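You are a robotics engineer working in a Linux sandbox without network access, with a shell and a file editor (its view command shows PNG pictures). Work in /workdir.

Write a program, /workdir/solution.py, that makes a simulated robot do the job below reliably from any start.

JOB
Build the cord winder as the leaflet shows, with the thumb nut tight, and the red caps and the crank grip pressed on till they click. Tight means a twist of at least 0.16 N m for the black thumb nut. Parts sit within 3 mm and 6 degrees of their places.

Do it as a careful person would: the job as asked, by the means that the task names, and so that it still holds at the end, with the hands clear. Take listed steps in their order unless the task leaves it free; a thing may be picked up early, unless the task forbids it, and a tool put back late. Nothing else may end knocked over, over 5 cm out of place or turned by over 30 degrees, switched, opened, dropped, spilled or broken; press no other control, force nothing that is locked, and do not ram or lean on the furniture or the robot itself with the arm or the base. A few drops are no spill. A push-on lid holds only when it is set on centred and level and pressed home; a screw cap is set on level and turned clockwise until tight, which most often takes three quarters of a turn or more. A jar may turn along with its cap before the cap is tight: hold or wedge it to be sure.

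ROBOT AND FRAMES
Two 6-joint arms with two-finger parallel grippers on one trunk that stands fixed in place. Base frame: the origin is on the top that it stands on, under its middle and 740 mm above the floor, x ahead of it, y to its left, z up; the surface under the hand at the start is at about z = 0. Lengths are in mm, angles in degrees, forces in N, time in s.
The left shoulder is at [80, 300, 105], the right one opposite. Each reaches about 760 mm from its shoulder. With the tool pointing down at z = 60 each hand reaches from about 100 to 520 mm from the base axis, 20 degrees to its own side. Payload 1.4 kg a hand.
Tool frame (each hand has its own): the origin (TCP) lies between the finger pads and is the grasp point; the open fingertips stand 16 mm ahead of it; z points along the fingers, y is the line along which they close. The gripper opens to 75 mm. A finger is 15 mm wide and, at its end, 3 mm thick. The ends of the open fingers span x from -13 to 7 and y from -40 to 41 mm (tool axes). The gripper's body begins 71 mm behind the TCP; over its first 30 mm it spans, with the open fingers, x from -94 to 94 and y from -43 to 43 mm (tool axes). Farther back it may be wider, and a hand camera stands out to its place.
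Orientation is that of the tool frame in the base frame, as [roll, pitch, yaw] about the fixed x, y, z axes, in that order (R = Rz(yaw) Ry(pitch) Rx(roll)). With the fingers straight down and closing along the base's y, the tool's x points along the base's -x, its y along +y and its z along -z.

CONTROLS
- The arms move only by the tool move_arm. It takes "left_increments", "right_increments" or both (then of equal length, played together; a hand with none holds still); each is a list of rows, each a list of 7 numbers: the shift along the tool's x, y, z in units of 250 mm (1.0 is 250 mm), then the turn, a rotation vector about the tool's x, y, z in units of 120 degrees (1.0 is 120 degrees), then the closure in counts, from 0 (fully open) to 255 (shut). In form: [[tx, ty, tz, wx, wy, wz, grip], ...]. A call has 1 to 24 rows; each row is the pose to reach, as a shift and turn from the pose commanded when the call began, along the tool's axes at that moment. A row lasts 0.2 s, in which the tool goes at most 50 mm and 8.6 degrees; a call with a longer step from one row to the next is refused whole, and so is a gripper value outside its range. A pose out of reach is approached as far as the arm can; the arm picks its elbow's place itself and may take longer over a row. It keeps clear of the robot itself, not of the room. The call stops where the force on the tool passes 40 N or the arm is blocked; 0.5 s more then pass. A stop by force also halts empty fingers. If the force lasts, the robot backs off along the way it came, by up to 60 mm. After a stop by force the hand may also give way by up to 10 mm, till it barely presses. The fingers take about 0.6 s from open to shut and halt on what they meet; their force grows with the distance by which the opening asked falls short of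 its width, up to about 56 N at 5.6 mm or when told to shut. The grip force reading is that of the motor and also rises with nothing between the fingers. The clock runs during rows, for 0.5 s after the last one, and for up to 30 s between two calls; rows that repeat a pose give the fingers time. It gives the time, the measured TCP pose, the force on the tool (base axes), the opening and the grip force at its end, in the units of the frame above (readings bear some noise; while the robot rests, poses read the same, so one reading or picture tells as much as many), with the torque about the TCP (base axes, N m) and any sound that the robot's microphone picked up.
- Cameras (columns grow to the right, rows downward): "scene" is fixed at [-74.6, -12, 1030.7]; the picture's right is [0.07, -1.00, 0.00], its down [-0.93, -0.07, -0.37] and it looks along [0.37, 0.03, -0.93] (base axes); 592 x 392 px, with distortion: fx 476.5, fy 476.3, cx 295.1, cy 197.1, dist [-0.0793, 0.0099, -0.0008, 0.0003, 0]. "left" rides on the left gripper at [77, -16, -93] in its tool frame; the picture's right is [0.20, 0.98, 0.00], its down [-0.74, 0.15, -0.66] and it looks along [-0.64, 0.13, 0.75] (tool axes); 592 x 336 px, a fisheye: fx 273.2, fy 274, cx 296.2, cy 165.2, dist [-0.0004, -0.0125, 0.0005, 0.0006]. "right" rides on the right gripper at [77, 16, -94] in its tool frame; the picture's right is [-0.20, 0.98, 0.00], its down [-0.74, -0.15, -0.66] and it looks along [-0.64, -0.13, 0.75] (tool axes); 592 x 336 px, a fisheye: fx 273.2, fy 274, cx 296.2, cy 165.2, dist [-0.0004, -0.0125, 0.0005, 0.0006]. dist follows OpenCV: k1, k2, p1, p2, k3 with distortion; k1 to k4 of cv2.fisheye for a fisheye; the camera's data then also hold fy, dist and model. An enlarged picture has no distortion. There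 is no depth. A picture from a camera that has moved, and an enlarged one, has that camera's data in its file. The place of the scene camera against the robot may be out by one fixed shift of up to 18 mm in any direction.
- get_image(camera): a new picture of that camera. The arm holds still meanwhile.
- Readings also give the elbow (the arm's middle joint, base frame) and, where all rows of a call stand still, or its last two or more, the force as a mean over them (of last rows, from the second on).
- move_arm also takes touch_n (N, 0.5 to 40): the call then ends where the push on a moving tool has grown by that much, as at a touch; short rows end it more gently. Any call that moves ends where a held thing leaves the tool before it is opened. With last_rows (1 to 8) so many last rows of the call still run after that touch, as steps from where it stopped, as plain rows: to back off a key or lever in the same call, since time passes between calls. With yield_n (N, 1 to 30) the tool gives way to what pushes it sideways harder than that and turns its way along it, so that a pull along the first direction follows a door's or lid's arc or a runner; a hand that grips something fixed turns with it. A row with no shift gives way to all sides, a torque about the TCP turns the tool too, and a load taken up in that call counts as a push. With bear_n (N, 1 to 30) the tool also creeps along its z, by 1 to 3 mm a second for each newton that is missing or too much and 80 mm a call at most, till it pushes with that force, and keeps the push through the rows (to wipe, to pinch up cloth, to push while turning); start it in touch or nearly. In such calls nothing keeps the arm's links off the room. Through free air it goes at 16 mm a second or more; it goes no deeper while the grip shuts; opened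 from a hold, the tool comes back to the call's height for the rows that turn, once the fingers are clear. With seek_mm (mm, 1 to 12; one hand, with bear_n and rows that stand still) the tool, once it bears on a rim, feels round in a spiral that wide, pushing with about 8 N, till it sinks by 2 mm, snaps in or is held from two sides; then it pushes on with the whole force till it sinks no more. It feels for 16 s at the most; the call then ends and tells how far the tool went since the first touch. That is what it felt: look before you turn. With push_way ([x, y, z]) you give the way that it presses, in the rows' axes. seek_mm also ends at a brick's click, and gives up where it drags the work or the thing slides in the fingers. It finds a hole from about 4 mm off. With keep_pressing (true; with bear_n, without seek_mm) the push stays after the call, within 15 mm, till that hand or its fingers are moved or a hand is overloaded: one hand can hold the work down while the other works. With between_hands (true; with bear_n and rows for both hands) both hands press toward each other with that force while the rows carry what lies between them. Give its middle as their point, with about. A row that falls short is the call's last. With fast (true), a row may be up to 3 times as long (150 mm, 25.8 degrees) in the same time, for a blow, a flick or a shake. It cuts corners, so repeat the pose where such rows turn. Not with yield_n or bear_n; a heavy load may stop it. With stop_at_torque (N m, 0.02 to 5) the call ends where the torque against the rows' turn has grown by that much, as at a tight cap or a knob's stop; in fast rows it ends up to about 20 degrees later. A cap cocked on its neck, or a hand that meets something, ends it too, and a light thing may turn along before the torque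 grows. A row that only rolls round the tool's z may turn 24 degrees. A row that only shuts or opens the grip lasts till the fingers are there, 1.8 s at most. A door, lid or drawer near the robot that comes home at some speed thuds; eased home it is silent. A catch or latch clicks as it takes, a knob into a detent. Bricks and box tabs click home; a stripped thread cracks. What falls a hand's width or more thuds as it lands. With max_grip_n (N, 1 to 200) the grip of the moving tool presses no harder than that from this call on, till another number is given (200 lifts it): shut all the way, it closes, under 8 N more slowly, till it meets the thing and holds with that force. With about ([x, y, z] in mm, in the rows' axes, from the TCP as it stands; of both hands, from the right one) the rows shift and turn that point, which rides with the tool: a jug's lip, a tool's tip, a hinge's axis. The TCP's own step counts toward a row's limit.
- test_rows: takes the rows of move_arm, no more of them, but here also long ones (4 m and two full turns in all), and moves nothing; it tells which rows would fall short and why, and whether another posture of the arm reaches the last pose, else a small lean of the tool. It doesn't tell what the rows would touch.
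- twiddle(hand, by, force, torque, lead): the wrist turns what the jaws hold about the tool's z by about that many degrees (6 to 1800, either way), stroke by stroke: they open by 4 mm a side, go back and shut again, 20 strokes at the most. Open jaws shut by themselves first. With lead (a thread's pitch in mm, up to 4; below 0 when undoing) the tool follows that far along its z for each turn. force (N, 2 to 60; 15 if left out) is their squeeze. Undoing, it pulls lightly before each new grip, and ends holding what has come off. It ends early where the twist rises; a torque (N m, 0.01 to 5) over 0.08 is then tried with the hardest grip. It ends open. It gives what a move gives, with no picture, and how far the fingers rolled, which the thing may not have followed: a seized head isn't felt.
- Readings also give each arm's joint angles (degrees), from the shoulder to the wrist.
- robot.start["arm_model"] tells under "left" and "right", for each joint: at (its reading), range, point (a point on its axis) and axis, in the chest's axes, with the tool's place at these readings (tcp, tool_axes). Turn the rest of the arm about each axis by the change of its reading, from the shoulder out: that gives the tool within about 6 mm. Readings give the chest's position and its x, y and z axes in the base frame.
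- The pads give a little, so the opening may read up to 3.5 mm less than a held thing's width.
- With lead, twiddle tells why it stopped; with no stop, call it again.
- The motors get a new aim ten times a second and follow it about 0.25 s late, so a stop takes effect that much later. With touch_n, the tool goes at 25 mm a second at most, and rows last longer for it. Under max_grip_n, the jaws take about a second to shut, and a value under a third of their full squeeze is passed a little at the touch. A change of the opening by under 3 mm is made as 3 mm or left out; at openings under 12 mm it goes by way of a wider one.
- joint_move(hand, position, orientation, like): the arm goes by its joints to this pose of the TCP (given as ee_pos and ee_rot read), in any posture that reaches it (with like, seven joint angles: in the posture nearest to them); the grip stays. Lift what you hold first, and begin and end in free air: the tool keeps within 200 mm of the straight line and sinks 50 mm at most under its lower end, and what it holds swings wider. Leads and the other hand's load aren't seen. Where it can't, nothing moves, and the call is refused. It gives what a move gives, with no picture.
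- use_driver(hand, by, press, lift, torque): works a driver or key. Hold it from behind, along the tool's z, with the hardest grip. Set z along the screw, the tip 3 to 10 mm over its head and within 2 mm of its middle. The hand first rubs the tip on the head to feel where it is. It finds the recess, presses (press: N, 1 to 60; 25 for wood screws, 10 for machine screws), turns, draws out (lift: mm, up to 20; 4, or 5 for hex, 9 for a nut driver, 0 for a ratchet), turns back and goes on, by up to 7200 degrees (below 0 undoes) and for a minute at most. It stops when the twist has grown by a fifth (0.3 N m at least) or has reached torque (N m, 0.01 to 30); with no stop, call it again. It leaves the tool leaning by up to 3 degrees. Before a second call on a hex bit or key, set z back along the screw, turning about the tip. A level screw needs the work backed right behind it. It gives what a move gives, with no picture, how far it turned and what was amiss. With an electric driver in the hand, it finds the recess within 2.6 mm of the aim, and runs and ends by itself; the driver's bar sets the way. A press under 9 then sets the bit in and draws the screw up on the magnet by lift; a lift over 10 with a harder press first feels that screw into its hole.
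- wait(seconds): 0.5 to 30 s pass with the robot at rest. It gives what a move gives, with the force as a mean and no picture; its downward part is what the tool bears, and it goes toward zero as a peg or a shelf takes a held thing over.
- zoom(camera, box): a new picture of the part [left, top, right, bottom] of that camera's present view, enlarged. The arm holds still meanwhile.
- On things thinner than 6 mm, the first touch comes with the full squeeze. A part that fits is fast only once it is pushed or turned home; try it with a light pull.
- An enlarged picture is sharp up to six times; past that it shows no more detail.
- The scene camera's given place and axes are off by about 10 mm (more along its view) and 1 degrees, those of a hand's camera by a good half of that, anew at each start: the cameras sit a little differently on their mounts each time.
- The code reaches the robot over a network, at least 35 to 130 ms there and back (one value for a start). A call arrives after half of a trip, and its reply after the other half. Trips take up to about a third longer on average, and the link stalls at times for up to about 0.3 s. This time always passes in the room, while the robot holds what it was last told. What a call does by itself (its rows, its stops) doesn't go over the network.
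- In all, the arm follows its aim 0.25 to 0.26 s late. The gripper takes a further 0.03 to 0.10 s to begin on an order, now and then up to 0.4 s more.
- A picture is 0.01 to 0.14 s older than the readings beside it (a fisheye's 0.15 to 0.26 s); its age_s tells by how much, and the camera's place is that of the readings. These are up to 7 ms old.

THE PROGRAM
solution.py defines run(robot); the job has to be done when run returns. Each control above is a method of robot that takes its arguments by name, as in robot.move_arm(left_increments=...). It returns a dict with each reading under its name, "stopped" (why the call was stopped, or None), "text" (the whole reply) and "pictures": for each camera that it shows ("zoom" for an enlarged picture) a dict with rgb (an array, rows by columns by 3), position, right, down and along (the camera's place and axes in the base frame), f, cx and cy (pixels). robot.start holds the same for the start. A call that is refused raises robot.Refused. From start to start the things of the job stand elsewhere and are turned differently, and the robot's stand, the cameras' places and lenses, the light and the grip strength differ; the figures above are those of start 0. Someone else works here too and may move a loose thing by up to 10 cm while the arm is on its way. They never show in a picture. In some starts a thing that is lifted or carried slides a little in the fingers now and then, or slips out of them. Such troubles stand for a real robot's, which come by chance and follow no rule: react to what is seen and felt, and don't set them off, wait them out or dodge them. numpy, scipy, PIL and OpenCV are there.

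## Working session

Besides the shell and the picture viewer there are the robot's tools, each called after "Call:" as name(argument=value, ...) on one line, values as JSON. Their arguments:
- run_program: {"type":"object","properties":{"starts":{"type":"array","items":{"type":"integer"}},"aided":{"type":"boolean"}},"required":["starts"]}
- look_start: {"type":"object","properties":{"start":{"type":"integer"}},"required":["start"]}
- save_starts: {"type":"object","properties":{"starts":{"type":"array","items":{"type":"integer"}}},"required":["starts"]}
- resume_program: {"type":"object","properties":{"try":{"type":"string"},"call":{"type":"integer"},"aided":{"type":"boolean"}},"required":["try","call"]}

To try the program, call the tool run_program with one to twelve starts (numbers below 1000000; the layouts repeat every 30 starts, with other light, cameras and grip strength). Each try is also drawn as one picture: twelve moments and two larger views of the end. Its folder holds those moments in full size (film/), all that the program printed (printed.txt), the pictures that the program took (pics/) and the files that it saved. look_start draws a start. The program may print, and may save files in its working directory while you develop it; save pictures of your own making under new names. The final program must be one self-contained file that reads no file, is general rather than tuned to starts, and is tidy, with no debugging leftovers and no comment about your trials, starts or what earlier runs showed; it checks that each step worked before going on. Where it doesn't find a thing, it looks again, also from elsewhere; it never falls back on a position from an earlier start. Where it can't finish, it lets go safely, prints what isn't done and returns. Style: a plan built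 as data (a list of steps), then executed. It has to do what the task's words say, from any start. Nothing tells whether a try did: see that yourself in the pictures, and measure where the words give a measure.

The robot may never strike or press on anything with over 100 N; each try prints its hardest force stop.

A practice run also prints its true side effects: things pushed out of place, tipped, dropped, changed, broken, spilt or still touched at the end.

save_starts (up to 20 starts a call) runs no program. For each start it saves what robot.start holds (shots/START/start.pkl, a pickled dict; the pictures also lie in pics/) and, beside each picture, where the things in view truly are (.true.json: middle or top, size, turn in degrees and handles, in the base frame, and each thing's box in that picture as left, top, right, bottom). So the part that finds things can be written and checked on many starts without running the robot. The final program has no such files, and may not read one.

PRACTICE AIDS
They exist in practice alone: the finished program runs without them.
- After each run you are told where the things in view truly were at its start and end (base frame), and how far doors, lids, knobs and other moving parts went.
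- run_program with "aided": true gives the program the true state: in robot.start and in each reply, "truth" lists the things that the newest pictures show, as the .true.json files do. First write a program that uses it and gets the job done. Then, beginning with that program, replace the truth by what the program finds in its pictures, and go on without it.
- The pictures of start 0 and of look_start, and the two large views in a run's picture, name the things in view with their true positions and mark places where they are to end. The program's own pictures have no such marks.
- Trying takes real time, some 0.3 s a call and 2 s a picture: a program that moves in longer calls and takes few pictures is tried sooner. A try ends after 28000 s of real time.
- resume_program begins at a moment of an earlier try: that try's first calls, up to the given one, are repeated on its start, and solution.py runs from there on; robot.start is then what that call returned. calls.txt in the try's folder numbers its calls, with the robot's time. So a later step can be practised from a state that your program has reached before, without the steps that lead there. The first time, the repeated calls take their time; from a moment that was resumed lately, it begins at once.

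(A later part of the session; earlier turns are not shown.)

Call:
run_program(starts=[400,401,402,403,404,405,406,407,408,409])

```text
start 400: the program ran to its end; ended at 953 s after 575 calls; force stops 0; side effects: none; picture: runs/069_start400/film.png
truly, at the start (base frame, mm): orange disc middle [289.0, 231.0, 16.0], turned -86.0 degrees; yellow disc middle [285.0, -308.0, 14.0], turned -115.0 degrees; white ring middle [491.0, 70.0, 5.0], turned -101.0 degrees; white ring middle [432.0, 59.0, 5.0], turned -90.0 degrees; blue peg middle [547.0, 222.0, 31.0], turned -81.0 degrees; blue peg middle [445.0, 221.0, 31.0], turned -116.0 degrees; blue peg middle [402.0, 185.0, 31.0], turned -123.0 degrees; blue peg middle [485.0, 230.0, 31.0], turned -94.0 degrees; blue peg middle [424.0, 128.0, 31.0], turned -116.0 degrees; blue peg middle [382.0, 110.0, 31.0], turned -80.0 degrees; grey roller middle [507.0, -174.0, 15.0], turned -67.0 degrees; grey roller middle [437.0, -284.0, 15.0], turned -110.0 degrees; black thumb nut middle [493.0, -76.0, 9.0], turned -78.0 degrees; green crank grip middle [423.0, -209.0, 20.0], turned -99.0 degrees; red cap middle [491.0, -233.0, 8.0], turned -89.0 degrees; red cap middle [571.0, -333.0, 8.0], turned -63.0 degrees
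truly, at the end (base frame, mm): orange disc middle [334.0, -5.0, 46.0], turned -91.0 degrees; yellow disc middle [333.0, -5.0, 102.0], turned -91.0 degrees; white ring middle [333.0, -5.0, 121.0], turned -122.0 degrees; white ring middle [334.0, -5.0, 25.0], turned -118.0 degrees; blue peg middle [289.0, 21.0, 69.0], turned -165.0 degrees; blue peg middle [379.0, 20.0, 69.0], turned -176.0 degrees; blue peg middle [333.0, -58.0, 69.0], turned -167.0 degrees; blue peg middle [334.0, 47.0, 69.0], turned -100.0 degrees; blue peg middle [288.0, -31.0, 69.0], turned -138.0 degrees; blue peg middle [378.0, -32.0, 69.0], turned -67.0 degrees; grey roller middle [312.0, -145.0, 61.0], turned -71.0 degrees; grey roller middle [354.0, -145.0, 61.0], turned -85.0 degrees; black thumb nut middle [333.0, -5.0, 136.0], turned -101.0 degrees; green crank grip middle [273.0, -4.0, 116.0], turned -59.0 degrees; red cap middle [354.0, -145.0, 85.0], turned -71.0 degrees; red cap middle [312.0, -145.0, 85.0], turned -16.0 degrees
The cord winder is built.

start 401: the program ran to its end; ended at 915 s after 593 calls; force stops 0; side effects: none; picture: runs/069_start401/film.png
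truly, at the start (base frame, mm): orange disc middle [262.0, 203.0, 16.0], turned -103.0 degrees; yellow disc middle [272.0, -289.0, 14.0], turned -89.0 degrees; white ring middle [384.0, 133.0, 5.0], turned -91.0 degrees; white ring middle [462.0, 6.0, 5.0], turned -106.0 degrees; blue peg middle [459.0, 241.0, 31.0], turned -114.0 degrees; blue peg middle [417.0, 248.0, 31.0], turned -121.0 degrees; blue peg middle [510.0, 85.0, 31.0], turned -105.0 degrees; blue peg middle [434.0, 186.0, 31.0], turned -70.0 degrees; blue peg middle [516.0, 169.0, 31.0], turned -92.0 degrees; blue peg middle [463.0, 133.0, 31.0], turned -123.0 degrees; grey roller middle [460.0, -230.0, 15.0], turned -94.0 degrees; grey roller middle [395.0, -279.0, 15.0], turned -102.0 degrees; black thumb nut middle [437.0, -112.0, 9.0], turned -87.0 degrees; green crank grip middle [487.0, -167.0, 20.0], turned -82.0 degrees; red cap middle [532.0, -244.0, 8.0], turned -94.0 degrees; red cap middle [584.0, -259.0, 8.0], turned -122.0 degrees
truly, at the end (base frame, mm): orange disc middle [332.0, -5.0, 46.0], turned 151.0 degrees; yellow disc middle [332.0, -5.0, 102.0], turned -91.0 degrees; white ring middle [333.0, -5.0, 121.0], turned -173.0 degrees; white ring middle [333.0, -5.0, 25.0], turned -125.0 degrees; blue peg middle [378.0, -31.0, 69.0], turned 144.0 degrees; blue peg middle [333.0, -57.0, 69.0], turned -174.0 degrees; blue peg middle [332.0, 47.0, 69.0], turned -167.0 degrees; blue peg middle [288.0, -31.0, 69.0], turned -166.0 degrees; blue peg middle [378.0, 21.0, 69.0], turned -158.0 degrees; blue peg middle [287.0, 21.0, 69.0], turned 156.0 degrees; grey roller middle [312.0, -145.0, 61.0], turned -92.0 degrees; grey roller middle [354.0, -145.0, 61.0], turned -79.0 degrees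; black thumb nut middle [333.0, -5.0, 136.0], turned -96.0 degrees; green crank grip middle [272.0, -4.0, 116.0], turned -116.0 degrees; red cap middle [354.0, -145.0, 85.0], turned -74.0 degrees; red cap middle [312.0, -145.0, 85.0], turned -86.0 degrees
The cord winder is built.

start 402: the program ran to its end; ended at 940 s after 582 calls; force stops 0; side effects: none; picture: runs/069_start402/film.png
truly, at the start (base frame, mm): orange disc middle [253.0, 195.0, 16.0], turned -101.0 degrees; yellow disc middle [250.0, -352.0, 14.0], turned -122.0 degrees; white ring middle [463.0, 66.0, 5.0], turned -103.0 degrees; white ring middle [450.0, 1.0, 5.0], turned -106.0 degrees; blue peg middle [398.0, 306.0, 31.0], turned -82.0 degrees; blue peg middle [446.0, 204.0, 31.0], turned -82.0 degrees; blue peg middle [403.0, 130.0, 31.0], turned -59.0 degrees; blue peg middle [491.0, 300.0, 31.0], turned -81.0 degrees; blue peg middle [461.0, 113.0, 31.0], turned -118.0 degrees; blue peg middle [447.0, 164.0, 31.0], turned -82.0 degrees; grey roller middle [395.0, -222.0, 15.0], turned -90.0 degrees; grey roller middle [413.0, -339.0, 15.0], turned -95.0 degrees; black thumb nut middle [489.0, -119.0, 9.0], turned -98.0 degrees; green crank grip middle [498.0, -170.0, 20.0], turned -84.0 degrees; red cap middle [468.0, -304.0, 8.0], turned -126.0 degrees; red cap middle [454.0, -203.0, 8.0], turned -77.0 degrees
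truly, at the end (base frame, mm): orange disc middle [332.0, -5.0, 46.0], turned -148.0 degrees; yellow disc middle [332.0, -5.0, 102.0], turned -89.0 degrees; white ring middle [332.0, -5.0, 121.0], turned -170.0 degrees; white ring middle [333.0, -5.0, 25.0], turned -111.0 degrees; blue peg middle [334.0, -57.0, 69.0], turned -147.0 degrees; blue peg middle [378.0, -30.0, 69.0], turned 150.0 degrees; blue peg middle [288.0, -32.0, 69.0], turned -151.0 degrees; blue peg middle [377.0, 22.0, 69.0], turned -153.0 degrees; blue peg middle [331.0, 47.0, 69.0], turned 117.0 degrees; blue peg middle [287.0, 20.0, 69.0], turned -167.0 degrees; grey roller middle [354.0, -145.0, 61.0], turned -106.0 degrees; grey roller middle [312.0, -145.0, 61.0], turned -77.0 degrees; black thumb nut middle [333.0, -5.0, 136.0], turned -104.0 degrees; green crank grip middle [272.0, -6.0, 116.0], turned -114.0 degrees; red cap middle [312.0, -145.0, 85.0], turned -93.0 degrees; red cap middle [354.0, -145.0, 85.0], turned -63.0 degrees
orange disc: the left arm was stopped: stopped in row 5 (left hand): the held thing left the tool; the commanded pose is now the measured one
The cord winder is built.

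start 403: the program ran to its end; ended at 906 s after 581 calls; force stops 0; side effects: none; picture: runs/069_start403/film.png
truly, at the start (base frame, mm): orange disc middle [308.0, 242.0, 16.0], turned -82.0 degrees; yellow disc middle [273.0, -357.0, 14.0], turned -54.0 degrees; white ring middle [512.0, 24.0, 5.0], turned -112.0 degrees; white ring middle [450.0, 58.0, 5.0], turned -89.0 degrees; blue peg middle [425.0, 291.0, 31.0], turned -113.0 degrees; blue peg middle [375.0, 123.0, 31.0], turned -60.0 degrees; blue peg middle [503.0, 81.0, 31.0], turned -126.0 degrees; blue peg middle [483.0, 256.0, 31.0], turned -79.0 degrees; blue peg middle [423.0, 124.0, 31.0], turned -119.0 degrees; blue peg middle [425.0, 171.0, 31.0], turned -91.0 degrees; grey roller middle [467.0, -258.0, 15.0], turned -75.0 degrees; grey roller middle [433.0, -350.0, 15.0], turned -87.0 degrees; black thumb nut middle [462.0, -116.0, 9.0], turned -77.0 degrees; green crank grip middle [513.0, -108.0, 20.0], turned -73.0 degrees; red cap middle [479.0, -175.0, 8.0], turned -100.0 degrees; red cap middle [421.0, -237.0, 8.0], turned -95.0 degrees
truly, at the end (base frame, mm): orange disc middle [333.0, -5.0, 46.0], turned 152.0 degrees; yellow disc middle [333.0, -6.0, 102.0], turned -89.0 degrees; white ring middle [333.0, -5.0, 121.0], turned 122.0 degrees; white ring middle [333.0, -5.0, 25.0], turned -108.0 degrees; blue peg middle [288.0, 19.0, 69.0], turned 63.0 degrees; blue peg middle [289.0, -33.0, 69.0], turned -177.0 degrees; blue peg middle [377.0, 22.0, 69.0], turned 112.0 degrees; blue peg middle [379.0, -30.0, 69.0], turned 147.0 degrees; blue peg middle [332.0, 46.0, 69.0], turned 103.0 degrees; blue peg middle [335.0, -58.0, 69.0], turned 103.0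 degrees; grey roller middle [312.0, -145.0, 61.0], turned -67.0 degrees; grey roller middle [354.0, -145.0, 61.0], turned -49.0 degrees; black thumb nut middle [333.0, -5.0, 136.0], turned -64.0 degrees; green crank grip middle [273.0, -6.0, 116.0], turned 179.0 degrees; red cap middle [312.0, -145.0, 85.0], turned -84.0 degrees; red cap middle [354.0, -145.0, 85.0], turned -76.0 degrees
The cord winder is built.

start 404: the program ran to its end; ended at 947 s after 583 calls; force stops 0; side effects: none; picture: runs/069_start404/film.png
truly, at the start (base frame, mm): orange disc middle [270.0, 211.0, 16.0], turned -65.0 degrees; yellow disc middle [254.0, -352.0, 14.0], turned -88.0 degrees; white ring middle [450.0, 35.0, 5.0], turned -72.0 degrees; white ring middle [445.0, -38.0, 5.0], turned -95.0 degrees; blue peg middle [457.0, 227.0, 31.0], turned -90.0 degrees; blue peg middle [403.0, 110.0, 31.0], turned -94.0 degrees; blue peg middle [500.0, 15.0, 31.0], turned -86.0 degrees; blue peg middle [501.0, 271.0, 31.0], turned -110.0 degrees; blue peg middle [460.0, 173.0, 31.0], turned -105.0 degrees; blue peg middle [449.0, 108.0, 31.0], turned -83.0 degrees; grey roller middle [522.0, -170.0, 15.0], turned -51.0 degrees; grey roller middle [423.0, -355.0, 15.0], turned -96.0 degrees; black thumb nut middle [473.0, -89.0, 9.0], turned -90.0 degrees; green crank grip middle [444.0, -196.0, 20.0], turned -109.0 degrees; red cap middle [545.0, -233.0, 8.0], turned -103.0 degrees; red cap middle [389.0, -224.0, 8.0], turned -123.0 degrees
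truly, at the end (base frame, mm): orange disc middle [332.0, -5.0, 46.0], turned -149.0 degrees; yellow disc middle [332.0, -5.0, 102.0], turned -90.0 degrees; white ring middle [333.0, -5.0, 121.0], turned -149.0 degrees; white ring middle [333.0, -5.0, 25.0], turned -111.0 degrees; blue peg middle [288.0, -31.0, 69.0], turned 159.0 degrees; blue peg middle [333.0, -57.0, 69.0], turned -131.0 degrees; blue peg middle [332.0, 47.0, 69.0], turned -146.0 degrees; blue peg middle [377.0, 22.0, 69.0], turned 170.0 degrees; blue peg middle [378.0, -30.0, 69.0], turned 142.0 degrees; blue peg middle [287.0, 21.0, 69.0], turned -172.0 degrees; grey roller middle [312.0, -145.0, 61.0], turned -54.0 degrees; grey roller middle [354.0, -145.0, 61.0], turned -59.0 degrees; black thumb nut middle [333.0, -5.0, 136.0], turned -99.0 degrees; green crank grip middle [273.0, -4.0, 116.0], turned -140.0 degrees; red cap middle [312.0, -145.0, 85.0], turned -78.0 degrees; red cap middle [354.0, -145.0, 85.0], turned -106.0 degrees
The cord winder is built.

start 405: the program ran to its end; ended at 911 s after 578 calls; force stops 0; side effects: none; picture: runs/069_start405/film.png
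truly, at the start (base frame, mm): orange disc middle [225.0, 213.0, 16.0], turned -128.0 degrees; yellow disc middle [292.0, -306.0, 14.0], turned -80.0 degrees; white ring middle [428.0, 81.0, 5.0], turned -127.0 degrees; white ring middle [452.0, -8.0, 5.0], turned -76.0 degrees; blue peg middle [432.0, 296.0, 31.0], turned -91.0 degrees; blue peg middle [435.0, 224.0, 31.0], turned -110.0 degrees; blue peg middle [512.0, 68.0, 31.0], turned -88.0 degrees; blue peg middle [393.0, 137.0, 31.0], turned -103.0 degrees; blue peg middle [490.0, 251.0, 31.0], turned -90.0 degrees; blue peg middle [502.0, -14.0, 31.0], turned -66.0 degrees; grey roller middle [429.0, -216.0, 15.0], turned -99.0 degrees; grey roller middle [436.0, -377.0, 15.0], turned -87.0 degrees; black thumb nut middle [486.0, -92.0, 9.0], turned -60.0 degrees; green crank grip middle [429.0, -167.0, 20.0], turned -94.0 degrees; red cap middle [483.0, -146.0, 8.0], turned -69.0 degrees; red cap middle [500.0, -351.0, 8.0], turned -117.0 degrees
truly, at the end (base frame, mm): orange disc middle [333.0, -5.0, 46.0], turned 152.0 degrees; yellow disc middle [333.0, -5.0, 102.0], turned -89.0 degrees; white ring middle [333.0, -5.0, 25.0], turned -159.0 degrees; white ring middle [333.0, -5.0, 121.0], turned -155.0 degrees; blue peg middle [288.0, -32.0, 69.0], turned 148.0 degrees; blue peg middle [378.0, -30.0, 69.0], turned 130.0 degrees; blue peg middle [377.0, 23.0, 69.0], turned -144.0 degrees; blue peg middle [334.0, -57.0, 69.0], turned -142.0 degrees; blue peg middle [287.0, 20.0, 69.0], turned 171.0 degrees; blue peg middle [331.0, 47.0, 69.0], turned -104.0 degrees; grey roller middle [354.0, -145.0, 61.0], turned -85.0 degrees; grey roller middle [312.0, -145.0, 61.0], turned -63.0 degrees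; black thumb nut middle [333.0, -5.0, 136.0], turned -69.0 degrees; green crank grip middle [273.0, -5.0, 116.0], turned -133.0 degrees; red cap middle [312.0, -145.0, 85.0], turned -69.0 degrees; red cap middle [354.0, -145.0, 85.0], turned -81.0 degrees
The cord winder is built.

start 406: the program ran to its end; ended at 865 s after 579 calls; force stops 0; side effects: none; picture: runs/069_start406/film.png
truly, at the start (base frame, mm): orange disc middle [293.0, 233.0, 16.0], turned -122.0 degrees; yellow disc middle [230.0, -324.0, 14.0], turned -112.0 degrees; white ring middle [508.0, -25.0, 5.0], turned -99.0 degrees; white ring middle [461.0, 32.0, 5.0], turned -92.0 degrees; blue peg middle [428.0, 259.0, 31.0], turned -78.0 degrees; blue peg middle [462.0, 179.0, 31.0], turned -65.0 degrees; blue peg middle [454.0, 137.0, 31.0], turned -94.0 degrees; blue peg middle [572.0, 182.0, 31.0], turned -106.0 degrees; blue peg middle [514.0, 235.0, 31.0], turned -66.0 degrees; blue peg middle [532.0, 156.0, 31.0], turned -112.0 degrees; grey roller middle [448.0, -236.0, 15.0], turned -71.0 degrees; grey roller middle [385.0, -358.0, 15.0], turned -111.0 degrees; black thumb nut middle [465.0, -89.0, 9.0], turned -71.0 degrees; green crank grip middle [384.0, -253.0, 20.0], turned -123.0 degrees; red cap middle [397.0, -306.0, 8.0], turned -86.0 degrees; red cap middle [436.0, -355.0, 8.0], turned -110.0 degrees
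truly, at the end (base frame, mm): orange disc middle [333.0, -5.0, 46.0], turned 151.0 degrees; yellow disc middle [333.0, -5.0, 102.0], turned -90.0 degrees; white ring middle [333.0, -5.0, 121.0], turned -151.0 degrees; white ring middle [333.0, -5.0, 25.0], turned -107.0 degrees; blue peg middle [333.0, -57.0, 69.0], turned -137.0 degrees; blue peg middle [288.0, -32.0, 69.0], turned -169.0 degrees; blue peg middle [378.0, -30.0, 69.0], turned 159.0 degrees; blue peg middle [331.0, 47.0, 69.0], turned 177.0 degrees; blue peg middle [287.0, 20.0, 69.0], turned -172.0 degrees; blue peg middle [377.0, 22.0, 69.0], turned -177.0 degrees; grey roller middle [312.0, -145.0, 61.0], turned -70.0 degrees; grey roller middle [354.0, -145.0, 61.0], turned -72.0 degrees; black thumb nut middle [333.0, -5.0, 136.0], turned -69.0 degrees; green crank grip middle [273.0, -5.0, 116.0], turned -147.0 degrees; red cap middle [354.0, -145.0, 85.0], turned -56.0 degrees; red cap middle [312.0, -145.0, 85.0], turned -68.0 degrees
The cord winder is built.

start 407: the program ran to its end; ended at 908 s after 596 calls; force stops 0; side effects: none; picture: runs/069_start407/film.png
truly, at the start (base frame, mm): orange disc middle [191.0, 142.0, 16.0], turned -100.0 degrees; yellow disc middle [301.0, -315.0, 14.0], turned -116.0 degrees; white ring middle [440.0, 59.0, 5.0], turned -109.0 degrees; white ring middle [494.0, -38.0, 5.0], turned -81.0 degrees; blue peg middle [416.0, 282.0, 31.0], turned -110.0 degrees; blue peg middle [379.0, 205.0, 31.0], turned -66.0 degrees; blue peg middle [350.0, 122.0, 31.0], turned -64.0 degrees; blue peg middle [450.0, 161.0, 31.0], turned -72.0 degrees; blue peg middle [447.0, 219.0, 31.0], turned -78.0 degrees; blue peg middle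 [499.0, 99.0, 31.0], turned -112.0 degrees; grey roller middle [437.0, -263.0, 15.0], turned -107.0 degrees; grey roller middle [468.0, -320.0, 15.0], turned -93.0 degrees; black thumb nut middle [493.0, -99.0, 9.0], turned -84.0 degrees; green crank grip middle [493.0, -146.0, 20.0], turned -80.0 degrees; red cap middle [599.0, -173.0, 8.0], turned -122.0 degrees; red cap middle [519.0, -267.0, 8.0], turned -111.0 degrees
truly, at the end (base frame, mm): orange disc middle [333.0, -5.0, 46.0], turned -91.0 degrees; yellow disc middle [334.0, -5.0, 102.0], turned -91.0 degrees; white ring middle [333.0, -5.0, 25.0], turned -128.0 degrees; white ring middle [333.0, -5.0, 121.0], turned -75.0 degrees; blue peg middle [379.0, 20.0, 69.0], turned 179.0 degrees; blue peg middle [333.0, -57.0, 69.0], turned -111.0 degrees; blue peg middle [378.0, -32.0, 69.0], turned -46.0 degrees; blue peg middle [335.0, 47.0, 69.0], turned -75.0 degrees; blue peg middle [288.0, -30.0, 69.0], turned -111.0 degrees; blue peg middle [289.0, 22.0, 69.0], turned -118.0 degrees; grey roller middle [354.0, -145.0, 61.0], turned -86.0 degrees; grey roller middle [312.0, -145.0, 61.0], turned -70.0 degrees; black thumb nut middle [333.0, -5.0, 136.0], turned -87.0 degrees; green crank grip middle [274.0, -4.0, 116.0], turned -55.0 degrees; red cap middle [312.0, -145.0, 85.0], turned -155.0 degrees; red cap middle [354.0, -145.0, 85.0], turned -88.0 degrees
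The cord winder is built.

start 408: the program ran to its end; ended at 908 s after 594 calls; force stops 0; side effects: none; picture: runs/069_start408/film.png
truly, at the start (base frame, mm): orange disc middle [196.0, 143.0, 16.0], turned -60.0 degrees; yellow disc middle [202.0, -321.0, 14.0], turned -90.0 degrees; white ring middle [507.0, 18.0, 5.0], turned -106.0 degrees; white ring middle [447.0, 20.0, 5.0], turned -124.0 degrees; blue peg middle [374.0, 136.0, 31.0], turned -112.0 degrees; blue peg middle [382.0, 208.0, 31.0], turned -98.0 degrees; blue peg middle [514.0, 85.0, 31.0], turned -68.0 degrees; blue peg middle [475.0, 317.0, 31.0], turned -82.0 degrees; blue peg middle [468.0, 252.0, 31.0], turned -81.0 degrees; blue peg middle [486.0, 191.0, 31.0], turned -69.0 degrees; grey roller middle [427.0, -266.0, 15.0], turned -104.0 degrees; grey roller middle [404.0, -342.0, 15.0], turned -70.0 degrees; black thumb nut middle [500.0, -74.0, 9.0], turned -68.0 degrees; green crank grip middle [488.0, -190.0, 20.0], turned -124.0 degrees; red cap middle [443.0, -211.0, 8.0], turned -110.0 degrees; red cap middle [524.0, -274.0, 8.0], turned -104.0 degrees
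truly, at the end (base frame, mm): orange disc middle [333.0, -5.0, 46.0], turned -90.0 degrees; yellow disc middle [333.0, -5.0, 102.0], turned -91.0 degrees; white ring middle [333.0, -5.0, 121.0], turned -112.0 degrees; white ring middle [333.0, -5.0, 25.0], turned -137.0 degrees; blue peg middle [333.0, -57.0, 69.0], turned -147.0 degrees; blue peg middle [378.0, -31.0, 69.0], turned -90.0 degrees; blue peg middle [289.0, 22.0, 69.0], turned -135.0 degrees; blue peg middle [288.0, -30.0, 69.0], turned -132.0 degrees; blue peg middle [379.0, 21.0, 69.0], turned -138.0 degrees; blue peg middle [334.0, 47.0, 69.0], turned -81.0 degrees; grey roller middle [312.0, -145.0, 61.0], turned -97.0 degrees; grey roller middle [354.0, -145.0, 61.0], turned -34.0 degrees; black thumb nut middle [333.0, -5.0, 136.0], turned -25.0 degrees; green crank grip middle [273.0, -4.0, 116.0], turned -80.0 degrees; red cap middle [354.0, -145.0, 85.0], turned -94.0 degrees; red cap middle [312.0, -145.0, 85.0], turned -74.0 degrees
yellow disc: the right arm was stopped: stopped in row 5 (right hand): the held thing left the tool; the commanded pose is now the measured one
The cord winder is built.

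start 409: the program ran to its end; ended at 915 s after 582 calls; force stops 0; side effects: none; picture: runs/069_start409/film.png
truly, at the start (base frame, mm): orange disc middle [327.0, 195.0, 16.0], turned -97.0 degrees; yellow disc middle [270.0, -335.0, 14.0], turned -111.0 degrees; white ring middle [442.0, 52.0, 5.0], turned -81.0 degrees; white ring middle [435.0, -26.0, 5.0], turned -77.0 degrees; blue peg middle [462.0, 233.0, 31.0], turned -82.0 degrees; blue peg middle [451.0, 195.0, 31.0], turned -85.0 degrees; blue peg middle [453.0, 150.0, 31.0], turned -82.0 degrees; blue peg middle [478.0, 276.0, 31.0], turned -88.0 degrees; blue peg middle [514.0, 200.0, 31.0], turned -114.0 degrees; blue peg middle [503.0, 0.0, 31.0], turned -87.0 degrees; grey roller middle [505.0, -148.0, 15.0], turned -83.0 degrees; grey roller middle [565.0, -294.0, 15.0], turned -101.0 degrees; black thumb nut middle [449.0, -82.0, 9.0], turned -109.0 degrees; green crank grip middle [408.0, -235.0, 20.0], turned -94.0 degrees; red cap middle [430.0, -326.0, 8.0], turned -100.0 degrees; red cap middle [509.0, -218.0, 8.0], turned -78.0 degrees
truly, at the end (base frame, mm): orange disc middle [333.0, -5.0, 46.0], turned 151.0 degrees; yellow disc middle [333.0, -5.0, 102.0], turned -89.0 degrees; white ring middle [333.0, -5.0, 25.0], turned -91.0 degrees; white ring middle [333.0, -5.0, 121.0], turned -108.0 degrees; blue peg middle [288.0, -31.0, 69.0], turned 167.0 degrees; blue peg middle [334.0, -56.0, 69.0], turned -135.0 degrees; blue peg middle [287.0, 21.0, 69.0], turned -174.0 degrees; blue peg middle [378.0, -29.0, 69.0], turned 148.0 degrees; blue peg middle [377.0, 23.0, 69.0], turned 180.0 degrees; blue peg middle [332.0, 48.0, 69.0], turned -160.0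 degrees; grey roller middle [354.0, -145.0, 61.0], turned -74.0 degrees; grey roller middle [312.0, -145.0, 61.0], turned -79.0 degrees; black thumb nut middle [333.0, -5.0, 136.0], turned -130.0 degrees; green crank grip middle [273.0, -5.0, 116.0], turned -118.0 degrees; red cap middle [354.0, -145.0, 85.0], turned -69.0 degrees; red cap middle [312.0, -145.0, 85.0], turned -56.0 degrees
blue peg 6: the left arm can't reach that far
The cord winder is built.
```

```bash
cd /workdir && for d in runs/067_start380 runs/068_start390 runs/069_start409; do cmp solution.py $d/solution.py && echo same as $d; done; grep -nE 'dbg|truth|open\(|pickle|imwrite|sleep' solution.py; grep -E '^(import|from) ' solution.py; grep -v 'is built' runs/06[789]_*/printed.txt | cut -c1-140; grep -l 'is built' runs/06[789]_*/printed.txt | wc -l
```

```text
same as runs/067_start380
same as runs/068_start390
same as runs/069_start409
import math
from functools import cached_property
import cv2
import numpy as np
from scipy.optimize import least_squares
from scipy.spatial import ConvexHull, cKDTree
from scipy.spatial.transform import Rotation
runs/067_start384/printed.txt:grey roller 1: the grey roller isn't where it was
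runs/067_start385/printed.txt:yellow disc: the yellow disc has been moved
runs/067_start387/printed.txt:grey roller 2: the grey roller isn't where it was
runs/067_start389/printed.txt:grey roller 1: the grey roller isn't where it was
runs/068_start393/printed.txt:red cap 2: the red cap isn't where it was
runs/069_start402/printed.txt:orange disc: the left arm was stopped: stopped in row 5 (left hand): the held thing left the tool; the command
runs/069_start408/printed.txt:yellow disc: the right arm was stopped: stopped in row 5 (right hand): the held thing left the tool; the comma
runs/069_start409/printed.txt:blue peg 6: the left arm can't reach that far
30
```

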